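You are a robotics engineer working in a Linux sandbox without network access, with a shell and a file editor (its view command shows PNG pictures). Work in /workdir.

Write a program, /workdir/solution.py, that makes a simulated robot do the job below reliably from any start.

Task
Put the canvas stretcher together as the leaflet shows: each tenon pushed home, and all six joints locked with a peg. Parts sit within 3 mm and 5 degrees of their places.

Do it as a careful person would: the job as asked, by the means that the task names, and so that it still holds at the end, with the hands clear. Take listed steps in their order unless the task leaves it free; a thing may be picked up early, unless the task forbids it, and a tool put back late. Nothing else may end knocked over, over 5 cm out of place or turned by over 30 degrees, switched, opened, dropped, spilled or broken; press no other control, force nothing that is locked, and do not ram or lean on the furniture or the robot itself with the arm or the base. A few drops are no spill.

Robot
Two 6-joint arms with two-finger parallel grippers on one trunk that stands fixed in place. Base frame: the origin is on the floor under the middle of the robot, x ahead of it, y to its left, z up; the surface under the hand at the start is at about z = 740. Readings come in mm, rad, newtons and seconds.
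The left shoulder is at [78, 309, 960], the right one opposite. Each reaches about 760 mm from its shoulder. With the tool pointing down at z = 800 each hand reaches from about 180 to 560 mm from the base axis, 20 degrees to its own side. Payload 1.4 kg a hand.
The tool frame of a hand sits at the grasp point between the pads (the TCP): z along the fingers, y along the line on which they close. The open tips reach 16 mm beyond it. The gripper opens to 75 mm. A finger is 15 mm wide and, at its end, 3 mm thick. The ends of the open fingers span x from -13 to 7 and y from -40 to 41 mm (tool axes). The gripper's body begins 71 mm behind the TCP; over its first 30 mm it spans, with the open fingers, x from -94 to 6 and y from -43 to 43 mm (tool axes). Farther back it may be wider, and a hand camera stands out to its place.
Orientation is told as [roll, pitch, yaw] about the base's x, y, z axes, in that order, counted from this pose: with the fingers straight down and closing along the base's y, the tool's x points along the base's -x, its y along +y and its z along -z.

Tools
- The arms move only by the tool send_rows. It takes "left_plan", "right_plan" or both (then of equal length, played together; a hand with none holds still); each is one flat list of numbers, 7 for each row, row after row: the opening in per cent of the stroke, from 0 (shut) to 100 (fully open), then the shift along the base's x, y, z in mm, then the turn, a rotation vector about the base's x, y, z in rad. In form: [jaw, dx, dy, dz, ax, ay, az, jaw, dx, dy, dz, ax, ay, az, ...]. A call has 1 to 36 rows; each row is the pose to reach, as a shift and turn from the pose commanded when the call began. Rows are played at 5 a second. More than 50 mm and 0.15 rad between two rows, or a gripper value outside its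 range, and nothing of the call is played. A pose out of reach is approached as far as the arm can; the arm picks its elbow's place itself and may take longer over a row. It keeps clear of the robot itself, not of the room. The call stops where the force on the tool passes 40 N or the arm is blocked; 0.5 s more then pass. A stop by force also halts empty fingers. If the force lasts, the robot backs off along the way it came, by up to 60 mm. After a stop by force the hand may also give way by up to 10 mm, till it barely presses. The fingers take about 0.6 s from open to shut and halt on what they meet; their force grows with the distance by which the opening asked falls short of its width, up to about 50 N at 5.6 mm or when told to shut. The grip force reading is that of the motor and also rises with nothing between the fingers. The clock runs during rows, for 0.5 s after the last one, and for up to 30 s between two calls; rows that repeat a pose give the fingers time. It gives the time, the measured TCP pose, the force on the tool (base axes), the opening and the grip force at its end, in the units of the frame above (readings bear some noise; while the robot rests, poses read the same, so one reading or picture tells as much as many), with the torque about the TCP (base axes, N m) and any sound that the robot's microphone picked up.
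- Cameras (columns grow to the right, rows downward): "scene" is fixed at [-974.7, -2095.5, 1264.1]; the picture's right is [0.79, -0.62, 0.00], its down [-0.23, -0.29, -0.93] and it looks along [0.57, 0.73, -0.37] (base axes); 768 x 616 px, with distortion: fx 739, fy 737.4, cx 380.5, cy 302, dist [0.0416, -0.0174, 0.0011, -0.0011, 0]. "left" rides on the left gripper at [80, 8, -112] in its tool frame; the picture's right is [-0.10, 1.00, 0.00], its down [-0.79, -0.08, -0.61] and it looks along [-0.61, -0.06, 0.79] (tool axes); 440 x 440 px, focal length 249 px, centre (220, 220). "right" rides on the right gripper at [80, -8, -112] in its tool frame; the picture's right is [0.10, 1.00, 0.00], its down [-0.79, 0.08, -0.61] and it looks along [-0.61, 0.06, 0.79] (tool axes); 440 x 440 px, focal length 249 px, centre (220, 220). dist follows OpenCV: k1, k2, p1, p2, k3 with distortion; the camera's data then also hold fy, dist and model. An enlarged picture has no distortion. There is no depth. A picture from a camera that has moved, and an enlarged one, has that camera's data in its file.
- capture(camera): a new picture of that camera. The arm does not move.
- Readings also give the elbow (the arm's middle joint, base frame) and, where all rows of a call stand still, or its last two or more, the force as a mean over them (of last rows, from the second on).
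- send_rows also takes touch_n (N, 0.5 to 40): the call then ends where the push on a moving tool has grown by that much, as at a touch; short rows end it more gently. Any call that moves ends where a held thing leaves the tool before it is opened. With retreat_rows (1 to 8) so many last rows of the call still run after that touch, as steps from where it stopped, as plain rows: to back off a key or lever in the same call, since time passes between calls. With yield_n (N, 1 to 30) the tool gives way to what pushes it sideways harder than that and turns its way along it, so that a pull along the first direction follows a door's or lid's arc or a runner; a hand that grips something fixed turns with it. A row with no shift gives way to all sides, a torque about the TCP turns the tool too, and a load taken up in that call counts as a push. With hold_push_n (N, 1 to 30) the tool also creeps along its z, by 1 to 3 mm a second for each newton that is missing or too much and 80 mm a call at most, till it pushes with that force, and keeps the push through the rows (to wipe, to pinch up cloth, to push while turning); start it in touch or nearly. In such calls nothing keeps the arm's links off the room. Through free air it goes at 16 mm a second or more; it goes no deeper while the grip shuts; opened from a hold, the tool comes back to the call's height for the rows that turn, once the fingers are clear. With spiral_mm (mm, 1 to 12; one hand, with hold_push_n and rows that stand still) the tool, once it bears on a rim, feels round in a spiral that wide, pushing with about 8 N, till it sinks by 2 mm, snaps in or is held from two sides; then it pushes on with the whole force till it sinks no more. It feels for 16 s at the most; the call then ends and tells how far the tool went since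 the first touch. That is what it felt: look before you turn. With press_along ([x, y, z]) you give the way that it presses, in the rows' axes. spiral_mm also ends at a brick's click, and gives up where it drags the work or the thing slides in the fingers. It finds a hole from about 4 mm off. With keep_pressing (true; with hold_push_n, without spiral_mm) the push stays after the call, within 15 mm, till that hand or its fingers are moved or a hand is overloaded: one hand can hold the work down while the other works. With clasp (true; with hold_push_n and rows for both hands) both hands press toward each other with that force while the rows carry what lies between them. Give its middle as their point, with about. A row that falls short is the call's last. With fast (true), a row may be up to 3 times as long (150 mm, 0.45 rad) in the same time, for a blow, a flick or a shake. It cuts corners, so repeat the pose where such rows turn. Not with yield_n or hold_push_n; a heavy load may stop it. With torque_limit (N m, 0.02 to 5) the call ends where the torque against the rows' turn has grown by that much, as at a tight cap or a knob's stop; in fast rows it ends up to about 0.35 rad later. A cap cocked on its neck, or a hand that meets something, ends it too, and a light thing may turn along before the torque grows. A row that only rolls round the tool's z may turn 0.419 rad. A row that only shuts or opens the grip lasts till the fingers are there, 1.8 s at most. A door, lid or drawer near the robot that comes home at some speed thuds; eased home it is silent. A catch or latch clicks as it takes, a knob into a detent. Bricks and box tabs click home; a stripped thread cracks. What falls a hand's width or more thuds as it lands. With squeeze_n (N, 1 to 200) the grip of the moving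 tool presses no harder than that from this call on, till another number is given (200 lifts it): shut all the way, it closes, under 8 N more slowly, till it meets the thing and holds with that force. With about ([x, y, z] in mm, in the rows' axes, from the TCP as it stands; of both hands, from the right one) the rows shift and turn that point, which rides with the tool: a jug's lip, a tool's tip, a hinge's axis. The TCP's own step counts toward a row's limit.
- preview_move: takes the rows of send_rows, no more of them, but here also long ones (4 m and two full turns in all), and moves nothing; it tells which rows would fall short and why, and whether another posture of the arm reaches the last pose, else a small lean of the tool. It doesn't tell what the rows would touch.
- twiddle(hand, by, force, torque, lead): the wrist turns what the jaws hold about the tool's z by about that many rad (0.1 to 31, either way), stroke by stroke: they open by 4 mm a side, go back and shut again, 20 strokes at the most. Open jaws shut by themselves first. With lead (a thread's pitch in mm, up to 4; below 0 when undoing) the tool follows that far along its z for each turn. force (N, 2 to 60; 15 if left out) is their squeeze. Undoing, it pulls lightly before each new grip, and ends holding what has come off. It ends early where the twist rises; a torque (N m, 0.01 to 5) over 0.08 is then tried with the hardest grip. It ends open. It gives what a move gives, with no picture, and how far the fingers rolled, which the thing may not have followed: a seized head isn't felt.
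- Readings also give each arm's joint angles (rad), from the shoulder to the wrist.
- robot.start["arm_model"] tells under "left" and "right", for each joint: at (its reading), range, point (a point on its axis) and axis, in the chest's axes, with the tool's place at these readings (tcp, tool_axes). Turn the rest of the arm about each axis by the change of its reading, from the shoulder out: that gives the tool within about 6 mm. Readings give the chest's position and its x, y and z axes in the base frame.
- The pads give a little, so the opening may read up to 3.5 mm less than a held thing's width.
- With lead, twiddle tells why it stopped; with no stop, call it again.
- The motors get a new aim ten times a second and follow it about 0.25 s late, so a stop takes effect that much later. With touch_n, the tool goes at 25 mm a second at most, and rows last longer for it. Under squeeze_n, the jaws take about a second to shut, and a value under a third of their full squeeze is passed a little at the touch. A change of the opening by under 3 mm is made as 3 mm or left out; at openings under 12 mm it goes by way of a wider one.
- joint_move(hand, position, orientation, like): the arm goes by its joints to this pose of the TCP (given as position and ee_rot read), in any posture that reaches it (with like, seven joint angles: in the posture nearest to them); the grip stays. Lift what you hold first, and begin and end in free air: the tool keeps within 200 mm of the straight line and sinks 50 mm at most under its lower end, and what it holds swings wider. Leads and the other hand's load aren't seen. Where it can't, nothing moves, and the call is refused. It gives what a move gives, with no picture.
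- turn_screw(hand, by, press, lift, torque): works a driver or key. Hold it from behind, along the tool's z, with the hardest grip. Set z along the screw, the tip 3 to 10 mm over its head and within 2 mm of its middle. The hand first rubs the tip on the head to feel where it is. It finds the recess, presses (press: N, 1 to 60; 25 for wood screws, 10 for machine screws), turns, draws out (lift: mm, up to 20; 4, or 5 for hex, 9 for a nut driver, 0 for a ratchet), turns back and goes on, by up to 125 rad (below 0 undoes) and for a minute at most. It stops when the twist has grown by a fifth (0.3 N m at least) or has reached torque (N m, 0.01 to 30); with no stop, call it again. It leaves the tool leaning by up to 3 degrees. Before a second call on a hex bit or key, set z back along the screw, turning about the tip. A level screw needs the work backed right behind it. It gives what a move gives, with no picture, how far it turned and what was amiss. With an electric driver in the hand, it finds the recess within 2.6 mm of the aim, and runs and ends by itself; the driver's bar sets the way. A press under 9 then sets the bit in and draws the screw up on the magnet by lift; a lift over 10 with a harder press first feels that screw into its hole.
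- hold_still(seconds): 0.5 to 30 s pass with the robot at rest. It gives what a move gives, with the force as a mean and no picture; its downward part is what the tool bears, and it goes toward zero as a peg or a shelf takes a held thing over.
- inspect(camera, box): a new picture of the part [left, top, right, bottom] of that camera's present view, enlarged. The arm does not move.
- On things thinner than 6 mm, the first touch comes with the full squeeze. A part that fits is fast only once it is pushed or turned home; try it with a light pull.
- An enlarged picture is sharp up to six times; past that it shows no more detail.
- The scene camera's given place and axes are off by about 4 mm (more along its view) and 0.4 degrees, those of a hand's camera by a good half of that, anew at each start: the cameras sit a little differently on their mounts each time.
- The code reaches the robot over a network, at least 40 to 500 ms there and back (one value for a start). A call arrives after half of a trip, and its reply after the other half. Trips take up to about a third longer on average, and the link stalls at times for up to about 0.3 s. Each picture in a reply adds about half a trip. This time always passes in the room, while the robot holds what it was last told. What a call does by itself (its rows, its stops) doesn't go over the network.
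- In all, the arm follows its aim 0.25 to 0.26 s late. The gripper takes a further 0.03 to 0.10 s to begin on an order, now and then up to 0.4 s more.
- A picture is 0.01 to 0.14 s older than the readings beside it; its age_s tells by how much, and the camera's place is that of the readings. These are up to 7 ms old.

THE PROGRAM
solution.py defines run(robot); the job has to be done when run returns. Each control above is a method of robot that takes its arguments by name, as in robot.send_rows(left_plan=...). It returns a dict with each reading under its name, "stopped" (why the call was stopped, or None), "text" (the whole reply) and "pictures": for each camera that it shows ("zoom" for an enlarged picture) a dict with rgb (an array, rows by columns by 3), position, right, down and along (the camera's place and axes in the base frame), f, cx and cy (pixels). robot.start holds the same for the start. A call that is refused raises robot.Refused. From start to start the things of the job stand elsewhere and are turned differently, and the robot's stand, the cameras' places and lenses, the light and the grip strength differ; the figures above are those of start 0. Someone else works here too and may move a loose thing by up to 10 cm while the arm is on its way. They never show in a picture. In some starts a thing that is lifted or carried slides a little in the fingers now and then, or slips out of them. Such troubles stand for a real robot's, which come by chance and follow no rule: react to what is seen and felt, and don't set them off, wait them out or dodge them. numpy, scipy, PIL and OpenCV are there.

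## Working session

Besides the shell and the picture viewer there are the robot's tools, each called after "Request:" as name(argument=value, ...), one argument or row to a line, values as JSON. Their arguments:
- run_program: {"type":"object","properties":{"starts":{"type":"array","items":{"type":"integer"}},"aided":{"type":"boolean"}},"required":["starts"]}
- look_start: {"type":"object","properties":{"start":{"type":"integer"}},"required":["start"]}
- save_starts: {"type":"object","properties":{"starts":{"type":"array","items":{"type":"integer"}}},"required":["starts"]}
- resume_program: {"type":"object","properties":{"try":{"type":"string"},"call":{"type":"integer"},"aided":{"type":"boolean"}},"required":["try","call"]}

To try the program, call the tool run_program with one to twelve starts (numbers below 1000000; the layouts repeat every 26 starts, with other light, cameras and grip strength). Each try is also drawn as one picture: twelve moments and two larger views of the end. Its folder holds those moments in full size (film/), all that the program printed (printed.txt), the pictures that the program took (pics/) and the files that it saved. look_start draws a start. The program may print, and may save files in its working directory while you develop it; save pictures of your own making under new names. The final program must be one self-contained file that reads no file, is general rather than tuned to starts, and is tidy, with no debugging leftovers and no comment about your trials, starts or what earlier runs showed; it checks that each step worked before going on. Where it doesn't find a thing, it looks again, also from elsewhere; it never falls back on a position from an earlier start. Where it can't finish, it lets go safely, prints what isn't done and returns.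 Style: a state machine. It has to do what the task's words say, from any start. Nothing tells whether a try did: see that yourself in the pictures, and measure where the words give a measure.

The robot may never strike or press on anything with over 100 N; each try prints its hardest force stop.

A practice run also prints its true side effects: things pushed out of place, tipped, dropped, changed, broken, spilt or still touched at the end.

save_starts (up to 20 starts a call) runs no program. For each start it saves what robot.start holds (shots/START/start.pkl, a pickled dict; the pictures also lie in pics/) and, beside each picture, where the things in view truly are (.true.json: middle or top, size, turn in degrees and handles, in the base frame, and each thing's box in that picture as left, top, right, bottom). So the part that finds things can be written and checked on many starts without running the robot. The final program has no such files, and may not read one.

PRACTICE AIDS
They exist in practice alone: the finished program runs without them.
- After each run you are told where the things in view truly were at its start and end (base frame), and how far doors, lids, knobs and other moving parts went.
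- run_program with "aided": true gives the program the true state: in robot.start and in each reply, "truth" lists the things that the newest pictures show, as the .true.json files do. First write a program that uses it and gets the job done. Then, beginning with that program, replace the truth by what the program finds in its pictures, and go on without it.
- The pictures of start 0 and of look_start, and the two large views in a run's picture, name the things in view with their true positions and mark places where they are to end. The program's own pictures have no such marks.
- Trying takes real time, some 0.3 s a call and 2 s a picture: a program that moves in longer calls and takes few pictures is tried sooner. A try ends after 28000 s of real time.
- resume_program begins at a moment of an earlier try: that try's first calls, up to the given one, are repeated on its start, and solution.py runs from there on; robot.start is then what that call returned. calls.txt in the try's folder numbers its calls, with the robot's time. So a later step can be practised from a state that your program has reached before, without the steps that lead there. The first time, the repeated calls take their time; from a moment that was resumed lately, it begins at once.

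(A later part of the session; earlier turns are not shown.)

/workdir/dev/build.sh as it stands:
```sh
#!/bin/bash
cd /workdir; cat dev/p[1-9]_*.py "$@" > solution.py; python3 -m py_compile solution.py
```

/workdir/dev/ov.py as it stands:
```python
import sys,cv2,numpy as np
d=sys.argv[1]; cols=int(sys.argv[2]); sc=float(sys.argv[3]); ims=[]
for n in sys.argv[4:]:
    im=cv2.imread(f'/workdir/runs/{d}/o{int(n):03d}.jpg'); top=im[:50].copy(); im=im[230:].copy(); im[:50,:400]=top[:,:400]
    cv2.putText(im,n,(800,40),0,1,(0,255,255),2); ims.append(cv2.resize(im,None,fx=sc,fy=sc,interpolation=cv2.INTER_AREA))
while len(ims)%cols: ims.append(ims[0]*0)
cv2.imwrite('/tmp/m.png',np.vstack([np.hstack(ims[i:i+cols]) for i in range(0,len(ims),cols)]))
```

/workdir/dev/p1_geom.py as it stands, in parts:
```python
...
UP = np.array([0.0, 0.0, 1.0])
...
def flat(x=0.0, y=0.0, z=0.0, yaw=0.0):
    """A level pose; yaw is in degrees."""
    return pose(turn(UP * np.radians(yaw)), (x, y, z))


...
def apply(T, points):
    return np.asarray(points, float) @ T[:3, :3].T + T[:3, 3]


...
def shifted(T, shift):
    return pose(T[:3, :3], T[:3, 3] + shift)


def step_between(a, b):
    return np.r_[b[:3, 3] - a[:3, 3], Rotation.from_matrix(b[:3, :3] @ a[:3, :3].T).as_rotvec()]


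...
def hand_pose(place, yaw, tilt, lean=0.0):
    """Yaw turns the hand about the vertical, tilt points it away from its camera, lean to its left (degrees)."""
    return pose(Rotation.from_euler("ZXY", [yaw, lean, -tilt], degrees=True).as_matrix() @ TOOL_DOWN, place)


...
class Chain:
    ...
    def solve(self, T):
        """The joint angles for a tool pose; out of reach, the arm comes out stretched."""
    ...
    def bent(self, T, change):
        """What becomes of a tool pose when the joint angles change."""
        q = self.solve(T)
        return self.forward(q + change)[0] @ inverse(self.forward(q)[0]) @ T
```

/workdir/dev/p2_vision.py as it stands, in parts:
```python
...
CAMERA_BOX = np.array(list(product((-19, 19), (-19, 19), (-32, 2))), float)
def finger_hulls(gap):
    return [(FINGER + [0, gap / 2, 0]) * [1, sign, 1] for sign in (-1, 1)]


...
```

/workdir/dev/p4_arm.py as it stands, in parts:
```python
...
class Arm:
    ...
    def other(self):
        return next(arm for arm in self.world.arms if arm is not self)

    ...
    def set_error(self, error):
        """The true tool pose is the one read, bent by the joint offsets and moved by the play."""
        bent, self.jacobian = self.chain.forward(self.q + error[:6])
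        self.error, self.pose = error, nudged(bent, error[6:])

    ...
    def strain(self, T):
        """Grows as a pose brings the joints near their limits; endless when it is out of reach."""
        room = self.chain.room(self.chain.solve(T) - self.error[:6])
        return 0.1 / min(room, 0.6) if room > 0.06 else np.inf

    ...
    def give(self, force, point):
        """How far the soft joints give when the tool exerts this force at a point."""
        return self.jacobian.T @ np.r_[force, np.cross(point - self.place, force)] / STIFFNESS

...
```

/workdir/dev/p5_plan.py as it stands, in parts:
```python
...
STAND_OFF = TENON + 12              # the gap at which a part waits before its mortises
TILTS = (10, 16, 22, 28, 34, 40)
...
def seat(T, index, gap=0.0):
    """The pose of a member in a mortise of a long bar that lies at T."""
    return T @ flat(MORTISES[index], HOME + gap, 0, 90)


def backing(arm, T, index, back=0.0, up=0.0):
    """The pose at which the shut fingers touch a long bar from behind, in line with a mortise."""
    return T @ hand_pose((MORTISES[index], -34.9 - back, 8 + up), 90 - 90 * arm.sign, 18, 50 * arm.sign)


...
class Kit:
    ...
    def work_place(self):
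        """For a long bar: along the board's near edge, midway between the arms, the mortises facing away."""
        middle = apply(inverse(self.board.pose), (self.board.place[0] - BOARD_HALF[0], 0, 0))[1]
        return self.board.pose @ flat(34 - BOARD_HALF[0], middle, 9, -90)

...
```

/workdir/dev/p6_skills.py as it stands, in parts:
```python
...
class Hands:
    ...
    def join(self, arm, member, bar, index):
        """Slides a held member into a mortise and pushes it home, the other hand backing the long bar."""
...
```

```bash
cd /workdir; ls runs/022_start4 | head -20; grep -n "TEXT\|STOP\|==" runs/022_start4/printed.txt | cut -c1-330 | head -40
```

```text
calls.txt
film
film.png
o001.jpg
o002.jpg
o003.jpg
o004.jpg
o005.jpg
o006.jpg
o007.jpg
o008.jpg
o009.jpg
o010.jpg
o011.jpg
o012.jpg
o013.jpg
o014.jpg
o015.jpg
o016.jpg
o017.jpg
1:== call 0 t 0 survey
8:== call 14 t 53 choose
9:== call 14 t 53 lay L1[451.6 85.7 761.0 | -0.0 0.0 -91.7] [438.0 -0.9 761.0 | -0.0 -0.0 -91.7]
10:== call 14 t 53 move s4+0[559.9 -142.3 761.0 | -0.0 0.0 -1.7] right hold [0.0 0.0 10.5 | 180.0 34.0 180.0] -> [524.2 3.8 761.0 | 0.0 0.0 88.3]
22:== call 34 t 96 choose
23:== call 34 t 96 lay L1[451.5 89.6 761.0 | -0.0 0.0 -92.1] [438.3 -0.9 761.0 | -0.0 -0.0 -91.7]
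24:== call 34 t 96 move L1+0[451.5 89.6 761.0 | -0.0 0.0 -92.1] left hold [0.0 0.0 10.5 | 180.0 22.0 180.0] -> [438.3 -0.9 761.0 | -0.0 -0.0 -91.7]
35:== call 54 t 139 choose
36:== call 54 t 139 fit L1[437.7 -1.7 761.0 | -0.0 0.0 -91.6] 0
64:   TEXT time: 226.4 left_position: [549.7, 117.8, 770.0] left_ee_rot: [-0.042, -0.593, -0.009] left_ft_force: [0.0, -0.5, 0.0] left_moment: [-0.06, -0.06, 0.04] left_finger_gap: 58.0 left_finger_force: 0.0 le
65:   TEXT time: 227.3 left_position: [549.6, 117.8, 770.0] left_ee_rot: [-0.042, -0.593, -0.009] left_ft_force: [1.2, -0.7, -0.3] left_moment: [-0.04, -0.04, 0.05] left_finger_gap: 58.0 left_finger_force: 0.0 l
69:== call 105 t 227 choose L1[441.0 -1.3 761.0 | -0.0 0.0 -93.2] gaps -0.0 - - pegs - - -
70:== call 105 t 227 fit L1[441.0 -1.3 761.0 | -0.0 0.0 -93.2] 2
72:   TEXT time: 235.2 left_position: [370.6, 380.9, 843.7] left_ee_rot: [0.005, -0.147, -0.005] left_ft_force: [1.6, 0.3, -0.6] left_moment: [0.03, -0.01, 0.03] left_finger_gap: 58.0 left_finger_force: 0.0 left
79:== call 113 t 250 recover
83:== call 116 t 252 choose L1[442.5 -1.5 761.0 | -0.0 0.0 -93.1] gaps -0.1 - - pegs - - -
84:== call 116 t 252 survey
93:   TEXT time: 297.8 left_position: [488.3, 3.6, 812.5] left_ee_rot: [0.012, -0.164, -0.454] left_ft_force: [4.7, -3.3, -2.6] left_moment: [-0.02, 0.04, 0.04] left_finger_gap: 75.0 left_finger_force: 0.1 left_
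95:   TEXT time: 304.7 left_position: [487.6, 3.9, 810.9] left_ee_rot: [0.012, -0.16, -0.454] left_ft_force: [-1.8, 0.5, 0.0] left_moment: [-0.03, 0.02, 0.06] left_finger_gap: 75.0 left_finger_force: 0.1 left_jo
98:   TEXT time: 314.2 left_position: [490.6, 2.3, 813.5] left_ee_rot: [0.011, -0.169, -0.452] left_ft_force: [-2.2, 1.1, 0.3] left_moment: [0.04, -0.03, -0.01] left_finger_gap: 75.0 left_finger_force: 0.2 left_
100:   TEXT time: 315.8 left_position: [489.5, 2.1, 809.7] left_ee_rot: [0.012, -0.162, -0.459] left_ft_force: [1.4, -0.1, -0.7] left_moment: [0.03, 0.02, 0.01] left_finger_gap: 75.0 left_finger_force: 0.0 left_j
102:   TEXT time: 317.6 left_position: [488.2, 2.1, 809.6] left_ee_rot: [0.014, -0.159, -0.464] left_ft_force: [-1.9, 2.8, 0.5] left_moment: [0.0, -0.01, 0.01] left_finger_gap: 75.0 left_finger_force: 0.1 left_jo
105:== call 144 t 318 recover
106:   TEXT time: 319.2 left_position: [489.5, -0.3, 812.2] left_ee_rot: [0.012, -0.171, -0.466] left_ft_force: [-1.1, 1.6, 0.9] left_moment: [0.0, -0.01, -0.02] left_finger_gap: 75.0 left_finger_force: 0.2 left_
109:== call 147 t 319 choose L1[452.0 -124.1 761.0 | 0.0 -0.0 -110.0] gaps 2.7 - - pegs - - -
110:== call 147 t 319 survey
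124:== call 175 t 387 recover
127:== call 177 t 387 choose L1[451.3 -125.8 761.0 | 0.0 -0.0 -110.1] gaps 2.6 - - pegs - - -
128:== call 177 t 387 survey
```

```bash
cd /workdir; sed -n 95,112p runs/022_start4/calls.txt | cut -c1-500
```

```text
95 216.1 s send_rows
96 216.4 s capture
97 217.0 s capture
98 220.2 s send_rows
99 222.0 s send_rows
100 223.1 s send_rows
101 224.6 s send_rows
102 226.4 s send_rows
103 227.3 s send_rows
104 227.6 s capture
105 228.2 s inspect
106 232.8 s send_rows
107 235.2 s send_rows
108 237.1 s send_rows
109 237.4 s capture
110 242.2 s send_rows
111 242.5 s capture
112 250.0 s send_rows
```

```bash
cd /workdir; cp solution.py /tmp/sol_keep.py; cat > solution.py <<'E'
def run(robot):
    print(robot.start["text"])
    print([k for k in robot.start])
E
```

```text
(no output)
```

Request:
resume_program(
  try="022_start4",
  call=102,
)

```text
start 4: the program ran to its end; ended at 226 s after 0 calls; force stops 0; side effects: none; picture: runs/023_start4/film.png
truly, at the start (base frame, mm): long stretcher bar middle [451.0, 84.0, 761.0], turned -92.0 degrees; long stretcher bar middle [575.0, 335.0, 761.0], turned 178.0 degrees; short stretcher bar middle [559.0, -145.0, 761.0], turned -92.0 degrees; short stretcher bar middle [556.0, -230.0, 761.0], turned -92.0 degrees; narrow cross brace middle [578.0, 425.0, 761.0], turned -92.0 degrees
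truly, at the end (base frame, mm): long stretcher bar middle [437.0, -3.0, 761.0], turned -93.0 degrees; long stretcher bar middle [575.0, 335.0, 761.0], turned 178.0 degrees; short stretcher bar middle [544.0, 122.0, 761.0], turned 87.0 degrees; short stretcher bar middle [556.0, -230.0, 761.0], turned -92.0 degrees; narrow cross brace middle [578.0, 425.0, 761.0], turned -92.0 degrees; stretcher work board middle [566.0, 80.0, 755.0], turned -92.0 degrees; stretcher leaflet middle [870.0, 60.0, 873.0], turned -90.0 degrees; easel work board middle [440.0, 170.0, 363.0], turned -90.0 degrees
time: 226.4
left_position: [549.7, 117.7, 770.0]
left_ee_rot: [-0.042, -0.593, -0.009]
left_ft_force: [1.1, -0.9, -0.1]
left_moment: [-0.04, -0.07, 0.05]
left_finger_gap: 58.0
left_finger_force: 0.1
left_joint angles: [0.384, 0.845, 0.0, 1.557, 0.164, 1.737, 0.312]
left_elbow: [262.0, 219.1, 1135.0]
right_position: [443.7, 46.4, 853.0]
right_ee_rot: [-0.75, -0.209, 1.537]
right_ft_force: [0.0, -0.4, -0.6]
right_moment: [0.05, -0.03, 0.04]
right_finger_gap: 0.0
right_finger_force: 40.8
right_joint angles: [0.935, 0.709, 0.0, 1.595, 0.216, 2.066, -0.682]
right_elbow: [174.0, -145.8, 1161.1]
right hand out of reach, approached as far as the arm can: row 5 (row 5: the arm would meet the other arm; short by 33.0 mm and 0.087 rad)
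right joints allow a turn about the tool's z of: [0.0, -1.396]
chest position: [0.1, 0.0, 960.0]
chest axes: [[1.0, 0.0, 0.0], [0.0, 1.0, 0.0], [0.0, 0.0, 1.0]]
['stopped', 'text', 'time', 'left_position', 'left_ee_rot', 'left_ft_force', 'left_moment', 'left_finger_gap', 'left_finger_force', 'left_joint angles', 'left_elbow', 'right_position', 'right_ee_rot', 'right_ft_force', 'right_moment', 'right_finger_gap', 'right_finger_force', 'right_joint angles', 'right_elbow', 'right hand out of reach, approached as far as the arm can', "right joints allow a turn about the tool's z of", 'chest position', 'chest axes', 'pictures', 'arm_model']
```

```bash
cd /workdir; cp /tmp/sol_keep.py solution.py; awk '/== call 147/,/== call 215/' runs/022_start2/printed.txt | cut -c1-230
```

```text
== call 147 t 320 choose L1[426.9 -7.3 761.0 | 0.0 -0.0 -91.4] gaps 0.9 - -0.0 pegs - - -
== call 147 t 320 fit L1[426.9 -7.3 761.0 | 0.0 -0.0 -91.4] 1
     take br5 left [0.0 0.0 10.5 | 180.0 40.0 -0.0]
  71 L take<carry<fit br5:79/1.00(13/1.0)
  72 L take br5:91/0.98(23/0.9)
  73 L take br5:96/0.94(38/0.9)
  74 L take<carry<fit bd0:53/0.81(21/0.5) br5:84/0.95(38/0.9)
     gap 27.0 in hand [-0.5 2.4 12.0 | -179.8 39.8 -0.5]
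  75 L check_hold<carry<fit br5:81/0.98(37/1.0)
  76 L check_hold<carry<fit br5:80/0.98(38/1.0)
  77 L join<fit br5:82/0.99(38/1.0) rel [-1.0 142.3 14.0 | -0.3 -0.2 -90.3] F [-0.9  0.5 -0.5]
  78 R join<fit L1:85/1.00(8/1.0)
  79 R join<fit L1:93/0.97(9/1.0) L2:12/0.78(2/0.0)
  80 R join<fit bd0:38/0.68(38/0.7) L1:98/1.00(9/1.0) L2:9/0.77(2/0.0)
  81 R watch<join<fit bd0:44/0.66(44/0.7) L1:94/0.98(9/1.0) br5:56/0.94(19/1.0) rel [-2.0 142.3 14.5 | -0.5 -0.1 -90.1] F [0.7 0.6 0.1]
  82 L watch<join<fit br5:82/0.98(38/1.0) rel [-1.6 142.0 14.7 | -0.5 -0.1 -90.1] F [-0.5 -0.1 -0.7]
  83 R watch<join bd0:41/0.67(41/0.7) L1:82/0.95(9/1.0) br5:59/0.95(17/1.0) rel [-1.2 139.2 0.9 | -0.4 0.2 -89.7] F [ 0.   0.6 -0.3]
  84 L watch<join bd0:63/0.79(63/0.8) br5:83/0.92(38/0.9) rel [-0.7 138.7 1.2 | -0.4 0.2 -89.7] F [-1.3  0.  -0.3]
  85 R watch<join<fit bd0:44/0.70(44/0.7) L1:82/0.94(9/1.0) br5:57/0.89(18/1.0) rel [-2.6 131.1 6.6 | 0.6 1.3 -89.3] F [0.4 0.8 0. ]
  86 L watch<join<fit br5:82/0.95(38/0.9) rel [-2.7 131.1 6.7 | 0.6 1.4 -89.3] F [ 0.5  1.7 -1.2]
  87 R watch<join bd0:39/0.67(39/0.7) L1:88/0.97(9/1.0) br5:59/0.95(18/1.0) rel [0.9 139.1 2.5 | -0.0 -0.0 -90.1] F [-0.3  0.  -1. ]
  88 L watch<join br5:83/0.94(38/0.9) rel [1.5 138.7 2.8 | 0.1 0.0 -90.2] F [-7.   5.1  1. ]
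  89 R watch<join bd0:39/0.67(39/0.7) L1:89/0.96(9/1.0) br5:59/0.96(18/1.0) rel [-0.5 140.4 2.8 | 0.1 -0.1 -89.8] F [ 0.4  0.3 -0.8]
  90 L watch<join br5:83/0.94(38/0.9) rel [-0.0 140.3 2.9 | 0.1 -0.1 -89.9] F [-0.9 -0.6 -0.8]
  91 R watch<join<fit bd0:41/0.70(41/0.7) L1:79/0.97(10/1.0) br5:58/0.91(18/1.0) rel [-3.7 130.5 5.7 | 0.3 1.5 -89.6] F [ 0.   0.  -0.4]
  92 L watch<join<fit bd0:64/0.64(64/0.6) br5:82/0.98(40/1.0) rel [-4.1 130.6 5.6 | 0.2 1.5 -89.5] F [ 2.6 -0.9 -0.4]
  93 R watch<join bd0:39/0.67(39/0.7) L1:82/0.95(10/1.0) br5:61/0.96(18/1.0) rel [-0.8 139.0 1.0 | 0.1 -0.4 -90.2] F [-0.3  0.2  0.6]
  94 L watch<join bd0:63/0.71(63/0.7) br5:85/0.93(41/0.9) rel [0.1 138.5 1.3 | 0.2 -0.4 -90.2] F [ 0.4 -0.9 -0.9]
  95 R watch<join<fit bd0:43/0.68(43/0.7) L1:76/1.00(10/1.0) br5:49/0.89(8/1.0) rel [-0.1 122.9 -0.7 | -0.3 0.1 -89.6] F [ 0.8 -0.3  0.4]
   SORTED OUT, lost: []
  96 L watch<join<fit bd0:41/0.47(41/0.5) L1:24/0.92(0/0.0) br5:66/0.97(28/1.0) rel [0.1 122.2 0.4 | -0.2 0.4 -89.7] F [ 4.7 -4.9 -2.3]
  97 R watch<join<fit bd0:41/0.73(41/0.7) L1:86/0.93(10/1.0) br5:53/0.84(8/0.9) rel [0.5 109.6 1.6 | 0.0 0.8 -89.2] F [ 0.4  0.  -1.1]
  98 L watch<join<fit  rel [0.5 109.6 1.6 | 0.0 0.8 -89.2] F [ 2.2 -1.7 -1.3]
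  99 R watch<join<fit bd0:47/0.63(47/0.6) L1:90/1.00(9/1.0) br5:56/0.94(14/1.0) rel [1.0 104.9 -0.2 | 0.6 -0.1 -89.7] F [ 0.   1.1 -1.8]
  100 L watch<join<fit  rel [1.0 104.9 -0.2 | 0.6 -0.1 -89.7] F [ 3.  -0.3 -0.4]
  101 R watch<join<fit bd0:46/0.64(46/0.6) L1:91/1.00(9/1.0) br5:55/0.90(14/1.0) rel [1.8 103.3 -0.3 | 0.2 -0.4 -90.0] F [-2.8  0.7 -1.7]
  102 L watch<join<fit  rel [1.8 103.3 -0.3 | 0.2 -0.4 -90.0] F [ 3.6 -0.1 -0.5]
  103 R watch<join<fit bd0:46/0.62(46/0.6) L1:91/0.99(9/1.0) br5:55/0.90(14/1.0) rel [1.8 103.2 -0.3 | 0.2 -0.4 -89.9] F [-5.3  0.8 -2.5]
  104 L watch<join<fit  rel [1.8 103.2 -0.3 | 0.2 -0.4 -89.9] F [ 6.  -1.   0.2]
  105 R watch<join<fit bd0:46/0.64(46/0.6) L1:91/1.00(9/1.0) br5:55/0.92(14/1.0) rel [1.4 102.7 -0.3 | 0.3 -0.3 -89.7] F [-7.5 -0.6 -2.3]
  106 L watch<join<fit  rel [1.4 102.7 -0.3 | 0.3 -0.3 -89.7] F [ 7.2 -0.2  0.5]
  107 L join<fit L1:107/0.99(21/1.0) br5:67/1.00(20/1.0) rel [-0.0 103.4 -0.0 | -0.0 -0.0 -90.2] F [ 2.1 -1.6 -0.3]
  108 L measure_seam<join<fit L1:61/1.00(30/1.0) br5:73/1.00(14/1.0) rel [0.0 103.5 -0.0 | -0.0 -0.0 -90.2] F [ 2.1 -1.6 -0.3]
      seam 20.0 2.8000000000000003 [-0.59  0.2 ] believed 3.5
== call 215 t 453 choose L1[419.7 -12.7 761.0 | 0.0 -0.0 -92.1] gaps 7.3 2.8 7.2 pegs - - -
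```

```bash
cd /workdir; python3 dev/ov.py 022_start2 3 0.6 84 85 86 96 98 105
```

```text
(no output)
```

View /tmp/m.png

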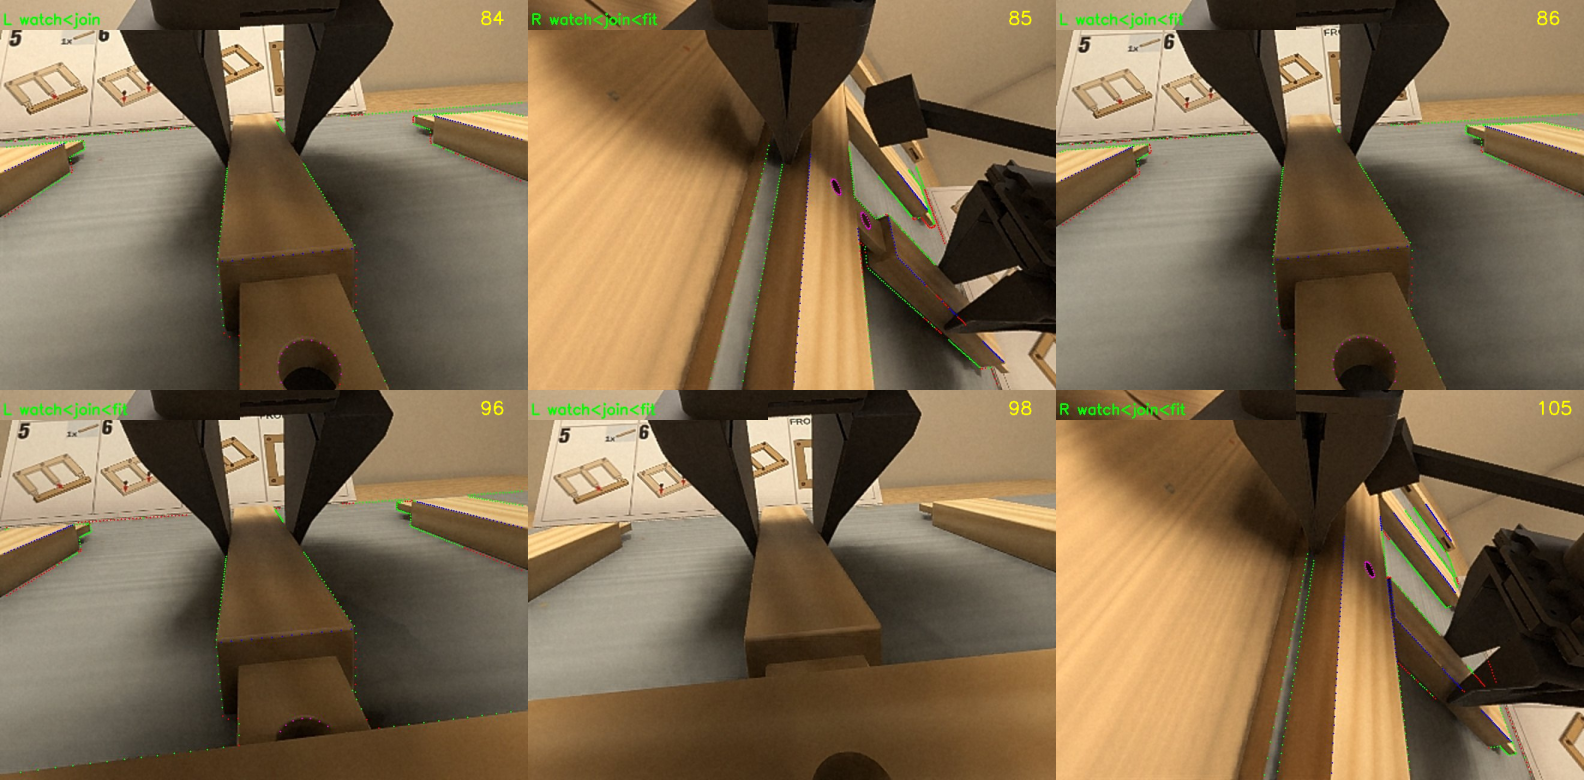

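```bash
cd /workdir; awk '/== call 404/,0' runs/022_start2/printed.txt | cut -c1-250 | head -90
```

```text
== call 404 t 829 choose L1[418.3 -13.2 761.0 | 0.0 -0.0 -91.8] gaps 0.8 1.5 1.2 pegs -0.0 -1.0 -0.4
== call 404 t 829 lay br5[519.7 -17.6 761.0 | -0.0 0.0 177.5] [573.1 -5.6 761.0 | 0.0 -0.0 -1.8]
== call 404 t 829 move br5+6[519.7 -17.6 761.0 | -0.0 0.0 177.5] left hold [43.0 0.0 10.5 | 180.0 22.0 -0.0] -> [515.3 0.2 761.0 | -0.0 -0.0 88.2]
     take br5 left [43.0 0.0 10.5 | 180.0 22.0 -0.0]
  197 L take<carry<move br5:82/0.97(21/1.0)
  198 L take br5:75/0.98(20/1.0)
  199 L take br5:63/1.00(14/1.0)
  200 L take<carry<move br5:34/0.65(13/0.8)
     gap 27.0 in hand [41.7 1.5 11.8 | -179.9 22.3 0.3]
  201 L check_hold<carry<move L1:146/0.77(0/0.0) br5:29/0.58(9/0.6)
   SORTED OUT, lost: ['L1', 's3', 's4', 'br5', 'p6', 'p7', 'p8']
  202 L check_hold<carry<move bd0:76/0.49(73/0.5)
Setback: the brace is not where it was
== call 417 t 864 recover
  203 R recover 
  204 L recover 
== call 424 t 877 choose L1[419.4 -12.5 761.0 | 0.0 0.0 -92.2] gaps 3.1 1.1 2.4 pegs 0.0 0.0 0.0
== call 424 t 877 survey
  205 R survey s4:79/0.71(26/0.4)
  206 R survey s4:126/0.66(46/0.5)
  207 R survey 
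  208 L survey 
  209 L survey 
  210 L survey 
== call 438 t 931 choose L1[420.9 -11.6 761.0 | -0.0 0.0 -92.4] gaps 1.6 1.1 1.2 pegs -0.0 0.0 0.0
== call 438 t 931 lay br5[522.0 -14.7 761.0 | 0.0 0.0 -1.7] [574.0 -5.3 761.0 | -0.0 0.0 178.3]
== call 438 t 931 move br5+6[522.0 -14.7 761.0 | 0.0 0.0 -1.7] left hold [-42.5 0.0 10.5 | 180.0 22.0 180.0] -> [516.1 -0.1 761.0 | 0.0 0.0 -91.7]
     take br5 left [-42.5 0.0 10.5 | 180.0 22.0 180.0]
  211 L take<carry<move br5:82/0.99(19/1.0)
  212 L take br5:68/0.98(13/1.0)
  213 L take br5:56/1.00(8/1.0)
  214 L take<carry<move br5:28/0.98(8/1.0)
     gap 27.0 in hand [-42.3 -2.4 9.0 | -179.9 21.8 179.7]
  215 L check_hold<carry<move L1:143/0.77(0/0.0) br5:20/0.88(2/0.0)
  216 L check_hold<carry<move br5:26/0.69(7/0.0)
  217 L set_down<move br5:26/0.65(7/0.0)
  218 L set_down<move 
== call 457 t 971 choose L1[518.5 101.7 761.0 | 0.0 -0.0 177.5] gaps 1.0 0.8 0.9 pegs 0.0 -0.0 -0.0
== call 457 t 971 lay br5[515.9 1.0 761.0 | -0.0 0.0 -91.6] [574.4 -5.3 761.0 | -0.0 0.0 178.3]
== call 457 t 971 move br5+6[515.9 1.0 761.0 | -0.0 0.0 -91.6] right hold [-27.4 0.0 10.5 | 180.0 40.0 -0.0] -> [574.4 -5.3 761.0 | -0.0 0.0 178.3]
     take br5 right [-27.4 0.0 10.5 | 180.0 40.0 -0.0]
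  219 R take<carry<move br5:60/1.00(0/0.0)
  220 R take br5:69/1.00(0/0.0)
  221 R take br5:70/0.95(0/0.0) p7:12/0.78(5/1.0)
  222 R take<carry<move br5:62/0.90(6/1.0) p7:13/0.79(5/1.0)
     gap 27.0 in hand [-27.0 1.7 10.9 | 179.9 39.8 0.5]
   SORTED OUT, lost: ['L1', 's3', 's4', 'br5', 'p6', 'p7', 'p8']
  223 R check_hold<carry<move bd0:68/0.57(56/0.5) L2:39/0.64(3/0.0)
Setback: the brace is not where it was
== call 468 t 1002 recover
  224 R recover 
  225 L recover 
== call 475 t 1012 choose L1[514.4 102.6 761.0 | -0.0 0.0 177.8] gaps 6.5 3.6 1.2 pegs -0.0 0.0 0.0
== call 475 t 1012 survey
  226 R survey 
  227 R survey p7:10/0.49(3/0.0)
   SORTED OUT, lost: ['s3', 's4', 'br5']
  228 R survey bd0:106/0.68(94/0.6) p7:8/0.77(2/0.6)
  229 L survey 
  230 L survey bd0:104/0.78(104/0.8)
  231 L survey bd0:131/0.70(112/0.6)
  232 R survey 
  233 R survey 
  234 R survey 
  235 L survey 
  236 L survey 
  237 L survey 
Setback: not found: short bar
== call 502 t 1106 recover
  238 R recover 
  239 L recover 
== call 504 t 1106 choose L1[515.8 101.4 761.0 | -0.0 0.0 178.0] gaps 0.7 1.8 0.9 pegs -0.0 0.0 0.0
== call 504 t 1106 survey
  240 R survey 
  241 R survey 
  242 R survey bd0:107/0.68(94/0.6)
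  243 L survey 
  244 L survey bd0:108/0.79(108/0.8)
  245 L survey bd0:131/0.70(111/0.6)
  246 R survey 
  247 R survey 
  248 R survey 
  249 L survey 
  250 L survey 
  251 L survey 
Setback: not found: short bar
```

```bash
cd /workdir; python3 dev/ov.py 022_start2 4 0.45 200 201 202 215 216 222 223 228
```

```text
(no output)
```

View /tmp/m.png

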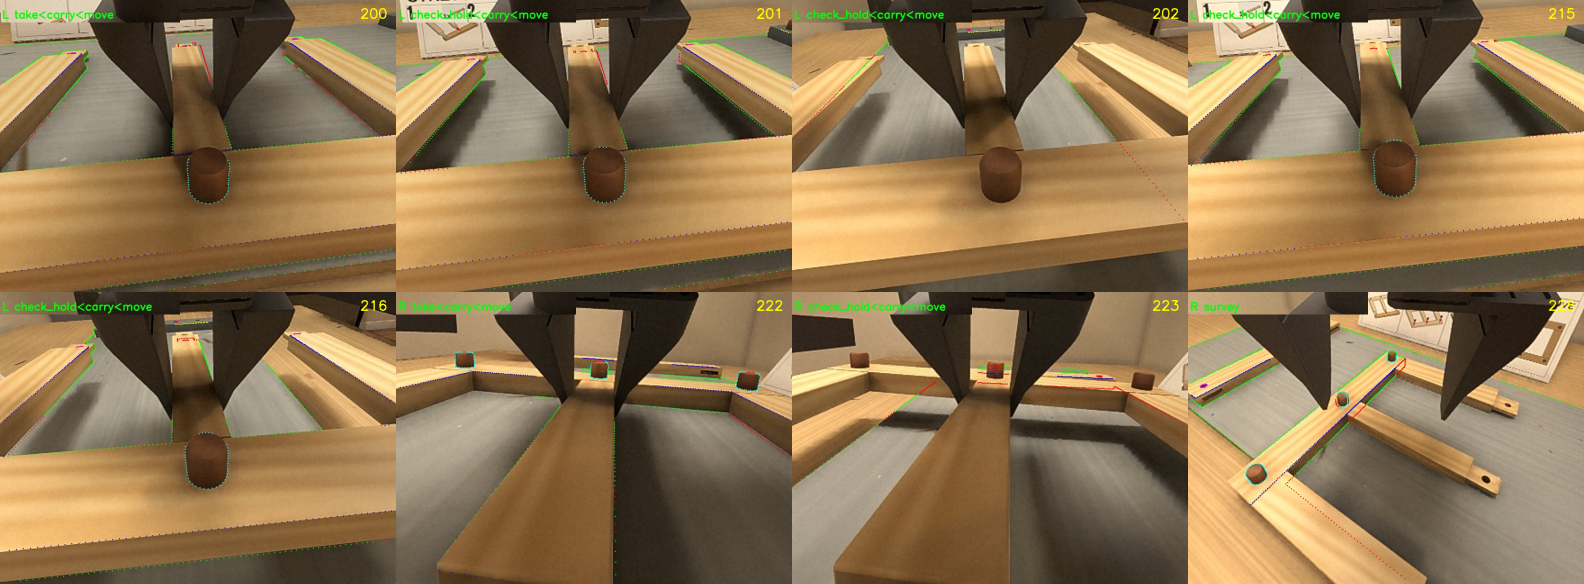

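```bash
cd /workdir; dev/build.sh; cat > /tmp/t1.py <<'E'
import pickle,sys
sys.path.insert(0,'/workdir')
from solution import *
import glob
st=pickle.load(open(sorted(glob.glob('/workdir/shots/*/start.pkl'))[0],'rb'))
class R: start=st
h=Hands(R); kit=h.kit
def cloud(hulls): return np.vstack([np.linspace(a,b,12) for hull in hulls for a,b in combinations(hull,2)])
for bx in (555,572):
  kit.board.T=flat(bx,60,752,-1); W=kit.work_place()
  for index in (0,1):
    for arm in h.arms:
      if arm.other.strain(backing(arm.other,W,index))==np.inf: continue
      B=apply(backing(arm.other,W,index),cloud(finger_hulls(0)+[np.array(list(product((-94,6),(-43,43),(-240,-71))),float)]))
      tree=cKDTree(B)
      for off in (-10,0,10,25,43):
        row=[]
        for tilt in TILTS:
          hold=hand_pose((off,0,10.5),0,tilt)
          T0=seat(W,index,0)@hold; T1=seat(W,index,STAND_OFF)@hold
          d=tree.query(apply(T0@arm.mount,cloud([CAMERA_BOX])))[0].min()
          row.append('%d: s%.1f d%d'%(tilt,max(arm.strain(T1),arm.strain(shifted(T1,UP*50))),d))
        print(bx,index,arm.side,off,' | '.join(row))
E
python3 /tmp/t1.py
```

```text
555 0 right -10 10: sinf d30 | 16: sinf d13 | 22: sinf d2 | 28: sinf d1 | 34: sinf d1 | 40: sinf d0
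555 0 right 0 10: sinf d37 | 16: sinf d20 | 22: sinf d8 | 28: sinf d4 | 34: sinf d1 | 40: sinf d0
555 0 right 10 10: sinf d45 | 16: sinf d28 | 22: sinf d17 | 28: sinf d9 | 34: sinf d3 | 40: sinf d1
555 0 right 25 10: sinf d57 | 16: sinf d42 | 22: sinf d32 | 28: sinf d21 | 34: sinf d8 | 40: sinf d0
555 0 right 43 10: sinf d73 | 16: sinf d59 | 22: sinf d49 | 28: sinf d35 | 34: sinf d23 | 40: sinf d11
555 0 left -10 10: sinf d31 | 16: s1.3 d13 | 22: s0.3 d2 | 28: s0.2 d1 | 34: s0.2 d1 | 40: s0.2 d1
555 0 left 0 10: sinf d37 | 16: sinf d20 | 22: s0.4 d8 | 28: s0.2 d4 | 34: s0.2 d1 | 40: s0.2 d0
555 0 left 10 10: sinf d45 | 16: sinf d28 | 22: s0.6 d17 | 28: s0.2 d9 | 34: s0.2 d2 | 40: s0.2 d1
555 0 left 25 10: sinf d57 | 16: sinf d42 | 22: sinf d32 | 28: s0.3 d21 | 34: s0.2 d8 | 40: s0.2 d0
555 0 left 43 10: sinf d73 | 16: sinf d59 | 22: sinf d49 | 28: s1.5 d36 | 34: s0.3 d23 | 40: s0.2 d11
555 1 right -10 10: sinf d30 | 16: sinf d13 | 22: sinf d2 | 28: sinf d1 | 34: s0.4 d1 | 40: s0.2 d0
555 1 right 0 10: sinf d37 | 16: sinf d20 | 22: sinf d8 | 28: sinf d4 | 34: s0.7 d1 | 40: s0.3 d0
555 1 right 10 10: sinf d45 | 16: sinf d28 | 22: sinf d17 | 28: sinf d9 | 34: sinf d3 | 40: s0.3 d1
555 1 right 25 10: sinf d57 | 16: sinf d42 | 22: sinf d32 | 28: sinf d21 | 34: sinf d8 | 40: s0.6 d0
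555 1 right 43 10: sinf d73 | 16: sinf d59 | 22: sinf d49 | 28: sinf d35 | 34: sinf d23 | 40: sinf d11
555 1 left -10 10: sinf d31 | 16: sinf d13 | 22: sinf d2 | 28: sinf d1 | 34: s0.4 d1 | 40: s0.2 d1
555 1 left 0 10: sinf d37 | 16: sinf d20 | 22: sinf d8 | 28: sinf d4 | 34: s0.8 d1 | 40: s0.3 d0
555 1 left 10 10: sinf d45 | 16: sinf d28 | 22: sinf d17 | 28: sinf d9 | 34: sinf d2 | 40: s0.3 d1
555 1 left 25 10: sinf d57 | 16: sinf d42 | 22: sinf d32 | 28: sinf d21 | 34: sinf d8 | 40: s0.7 d0
555 1 left 43 10: sinf d73 | 16: sinf d59 | 22: sinf d49 | 28: sinf d36 | 34: sinf d23 | 40: sinf d11
572 0 right -10 10: sinf d30 | 16: sinf d13 | 22: sinf d2 | 28: sinf d1 | 34: sinf d1 | 40: sinf d0
572 0 right 0 10: sinf d37 | 16: sinf d20 | 22: sinf d8 | 28: sinf d4 | 34: sinf d1 | 40: sinf d0
572 0 right 10 10: sinf d45 | 16: sinf d28 | 22: sinf d17 | 28: sinf d9 | 34: sinf d3 | 40: sinf d1
572 0 right 25 10: sinf d57 | 16: sinf d42 | 22: sinf d32 | 28: sinf d21 | 34: sinf d8 | 40: sinf d0
572 0 right 43 10: sinf d73 | 16: sinf d59 | 22: sinf d49 | 28: sinf d35 | 34: sinf d23 | 40: sinf d11
572 0 left -10 10: sinf d31 | 16: sinf d13 | 22: s0.5 d2 | 28: s0.2 d1 | 34: s0.2 d1 | 40: s0.2 d1
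572 0 left 0 10: sinf d37 | 16: sinf d20 | 22: s1.6 d8 | 28: s0.3 d4 | 34: s0.2 d1 | 40: s0.2 d0
572 0 left 10 10: sinf d45 | 16: sinf d28 | 22: sinf d17 | 28: s0.4 d9 | 34: s0.2 d2 | 40: s0.2 d1
572 0 left 25 10: sinf d57 | 16: sinf d42 | 22: sinf d32 | 28: s1.2 d21 | 34: s0.3 d8 | 40: s0.2 d0
572 0 left 43 10: sinf d73 | 16: sinf d59 | 22: sinf d49 | 28: sinf d36 | 34: s0.5 d23 | 40: s0.2 d11
572 1 right -10 10: sinf d30 | 16: sinf d13 | 22: sinf d2 | 28: sinf d1 | 34: s1.6 d1 | 40: s0.3 d0
572 1 right 0 10: sinf d37 | 16: sinf d20 | 22: sinf d8 | 28: sinf d4 | 34: sinf d1 | 40: s0.4 d0
572 1 right 10 10: sinf d45 | 16: sinf d28 | 22: sinf d17 | 28: sinf d9 | 34: sinf d3 | 40: s0.7 d1
572 1 right 25 10: sinf d57 | 16: sinf d42 | 22: sinf d32 | 28: sinf d21 | 34: sinf d8 | 40: sinf d0
572 1 right 43 10: sinf d73 | 16: sinf d59 | 22: sinf d49 | 28: sinf d35 | 34: sinf d23 | 40: sinf d11
572 1 left -10 10: sinf d31 | 16: sinf d13 | 22: sinf d2 | 28: sinf d1 | 34: sinf d1 | 40: s0.3 d1
572 1 left 0 10: sinf d37 | 16: sinf d20 | 22: sinf d8 | 28: sinf d4 | 34: sinf d1 | 40: s0.4 d0
572 1 left 10 10: sinf d45 | 16: sinf d28 | 22: sinf d17 | 28: sinf d9 | 34: sinf d2 | 40: s0.8 d1
572 1 left 25 10: sinf d57 | 16: sinf d42 | 22: sinf d32 | 28: sinf d21 | 34: sinf d8 | 40: sinf d0
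572 1 left 43 10: sinf d73 | 16: sinf d59 | 22: sinf d49 | 28: sinf d36 | 34: sinf d23 | 40: sinf d11
```

```bash
cd /workdir; cat > /tmp/t2.py <<'E'
import pickle,sys
sys.path.insert(0,'/workdir')
from solution import *
import glob
st=pickle.load(open(sorted(glob.glob('/workdir/shots/*/start.pkl'))[0],'rb'))
class R: start=st
h=Hands(R); kit=h.kit
def cloud(hulls): return np.vstack([np.linspace(a,b,14) for hull in hulls for a,b in combinations(hull,2)])
BODY=np.array(list(product((-94,6),(-43,43),(-200,-71))),float)
def hand(arm,gap): return cloud(finger_hulls(gap)+[BODY,np.vstack([apply(arm.mount,CAMERA_BOX),(0,0,-150)])])
TIP=np.array([5,0,16.])
for bx in (572,):
  kit.board.T=flat(bx,60,752,-1); W=kit.work_place()
  arm=h.arms[1]; b=arm.other
  for index,tilt_p,ps in ((0,28,(-65,-45,-30)),(1,40,(65,80,95))):
    P=cKDTree(np.vstack([apply(seat(W,index,g)@hand_pose((0,0,10.5),0,tilt_p),hand(arm,40)) for g in (0,20,44)]))
    for p in ps:
      for yaw in (45,60,75,90):
        row=[]
        for tilt in (20,28,35,40):
          T=W@hand_pose((p,0,9),90+yaw,tilt)@flat(*-TIP)
          pts=apply(T,hand(b,0))
          b.q=b.chain.solve(T); b.set_error(b.error)
          aim=b.chain.bent(T,b.give(np.array([0,0,-18.]),apply(T,TIP)))
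          row.append('%d: s%.1f/%.1f d%d'%(tilt,b.strain(T),b.strain(aim),P.query(pts)[0].min()))
        print(bx,index,p,'yaw',yaw,' | '.join(row), step_between(T,aim).round(2))
E
python3 /tmp/t2.py
```

```text
572 0 -65 yaw 45 20: s0.2/0.2 d1 | 28: s0.2/0.2 d3 | 35: s0.2/0.2 d4 | 40: s0.2/0.2 d12 [-78.52 -74.19 -87.92  -0.29   0.3   -0.  ]
572 0 -65 yaw 60 20: s0.3/0.2 d1 | 28: s0.2/0.2 d3 | 35: s0.2/0.2 d3 | 40: s0.2/0.2 d11 [-7.572e+01 -7.274e+01 -8.682e+01 -2.900e-01  2.900e-01 -2.000e-02]
572 0 -65 yaw 75 20: s0.3/0.2 d2 | 28: s0.2/0.2 d3 | 35: s0.2/0.2 d3 | 40: s0.2/0.2 d7 [-6.842e+01 -6.855e+01 -8.412e+01 -2.800e-01  2.600e-01 -3.000e-02]
572 0 -65 yaw 90 20: s0.4/0.3 d1 | 28: s0.2/0.2 d2 | 35: s0.2/0.2 d3 | 40: s0.2/0.2 d2 [-5.702e+01 -6.265e+01 -8.082e+01 -2.700e-01  2.100e-01 -3.000e-02]
572 0 -45 yaw 45 20: s0.2/0.2 d3 | 28: s0.2/0.2 d3 | 35: s0.2/0.2 d16 | 40: s0.2/0.2 d25 [-79.72 -71.34 -84.38  -0.28   0.31  -0.  ]
572 0 -45 yaw 60 20: s0.2/0.2 d2 | 28: s0.2/0.2 d4 | 35: s0.2/0.2 d17 | 40: s0.2/0.2 d28 [-7.645e+01 -6.957e+01 -8.306e+01 -2.800e-01  2.900e-01 -2.000e-02]
572 0 -45 yaw 75 20: s0.2/0.2 d0 | 28: s0.2/0.2 d1 | 35: s0.2/0.2 d16 | 40: s0.2/0.2 d27 [-6.860e+01 -6.536e+01 -8.020e+01 -2.700e-01  2.600e-01 -3.000e-02]
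572 0 -45 yaw 90 20: s0.2/0.2 d2 | 28: s0.2/0.2 d1 | 35: s0.2/0.2 d11 | 40: s0.2/0.2 d22 [-5.669e+01 -5.968e+01 -7.689e+01 -2.600e-01  2.100e-01 -3.000e-02]
572 0 -30 yaw 45 20: s0.2/0.2 d1 | 28: s0.2/0.2 d13 | 35: s0.2/0.2 d26 | 40: s0.2/0.2 d35 [-80.59 -69.07 -81.84  -0.27   0.31  -0.  ]
572 0 -30 yaw 60 20: s0.2/0.2 d4 | 28: s0.2/0.2 d17 | 35: s0.2/0.2 d30 | 40: s0.2/0.2 d40 [-7.693e+01 -6.709e+01 -8.035e+01 -2.700e-01  2.900e-01 -2.000e-02]
572 0 -30 yaw 75 20: s0.2/0.2 d1 | 28: s0.2/0.2 d16 | 35: s0.2/0.2 d30 | 40: s0.2/0.2 d41 [-6.863e+01 -6.289e+01 -7.738e+01 -2.600e-01  2.600e-01 -3.000e-02]
572 0 -30 yaw 90 20: s0.2/0.2 d3 | 28: s0.2/0.2 d10 | 35: s0.2/0.2 d26 | 40: s0.2/0.2 d37 [-5.633e+01 -5.741e+01 -7.406e+01 -2.600e-01  2.000e-01 -3.000e-02]
572 1 65 yaw 45 20: s0.2/0.2 d1 | 28: s0.2/0.2 d2 | 35: s0.2/0.2 d2 | 40: s0.2/0.2 d2 [-8.502e+01 -5.222e+01 -6.795e+01 -2.100e-01  3.200e-01 -1.000e-02]
572 1 65 yaw 60 20: s0.2/0.2 d1 | 28: s0.2/0.2 d2 | 35: s0.2/0.2 d1 | 40: s0.2/0.2 d3 [-7.808e+01 -4.958e+01 -6.530e+01 -2.100e-01  3.000e-01 -3.000e-02]
572 1 65 yaw 75 20: s0.2/0.2 d1 | 28: s0.2/0.2 d1 | 35: s0.2/0.2 d2 | 40: s0.2/0.2 d4 [-6.655e+01 -4.630e+01 -6.180e+01 -2.100e-01  2.500e-01 -3.000e-02]
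572 1 65 yaw 90 20: s0.2/0.2 d0 | 28: s0.2/0.2 d1 | 35: s0.2/0.2 d3 | 40: s0.2/0.2 d3 [-5.171e+01 -4.274e+01 -5.876e+01 -2.100e-01  1.900e-01 -2.000e-02]
572 1 80 yaw 45 20: s0.2/0.2 d1 | 28: s0.2/0.2 d3 | 35: s0.2/0.2 d1 | 40: s0.2/0.2 d3 [-8.543e+01 -4.918e+01 -6.607e+01 -2.000e-01  3.300e-01 -2.000e-02]
572 1 80 yaw 60 20: s0.2/0.2 d1 | 28: s0.2/0.2 d4 | 35: s0.2/0.2 d2 | 40: s0.2/0.2 d5 [-7.786e+01 -4.660e+01 -6.324e+01 -2.000e-01  2.900e-01 -3.000e-02]
572 1 80 yaw 75 20: s0.2/0.2 d3 | 28: s0.2/0.2 d1 | 35: s0.2/0.2 d0 | 40: s0.2/0.2 d11 [-6.579e+01 -4.364e+01 -5.971e+01 -2.000e-01  2.500e-01 -3.000e-02]
572 1 80 yaw 90 20: s0.2/0.2 d1 | 28: s0.2/0.2 d2 | 35: s0.2/0.2 d5 | 40: s0.2/0.2 d17 [-5.058e+01 -4.048e+01 -5.677e+01 -2.000e-01  1.800e-01 -2.000e-02]
572 1 95 yaw 45 20: s0.2/0.2 d3 | 28: s0.2/0.2 d3 | 35: s0.2/0.2 d5 | 40: s0.2/0.2 d8 [-8.572e+01 -4.605e+01 -6.426e+01 -1.900e-01  3.300e-01 -2.000e-02]
572 1 95 yaw 60 20: s0.2/0.2 d2 | 28: s0.2/0.2 d2 | 35: s0.2/0.2 d7 | 40: s0.2/0.2 d15 [-7.750e+01 -4.359e+01 -6.126e+01 -1.900e-01  2.900e-01 -3.000e-02]
572 1 95 yaw 75 20: s0.2/0.2 d2 | 28: s0.2/0.2 d4 | 35: s0.2/0.2 d15 | 40: s0.2/0.2 d25 [-6.490e+01 -4.100e+01 -5.771e+01 -1.900e-01  2.400e-01 -3.000e-02]
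572 1 95 yaw 90 20: s0.2/0.2 d1 | 28: s0.2/0.2 d6 | 35: s0.2/0.2 d20 | 40: s0.2/0.2 d32 [-4.934e+01 -3.827e+01 -5.491e+01 -1.900e-01  1.800e-01 -2.000e-02]
```

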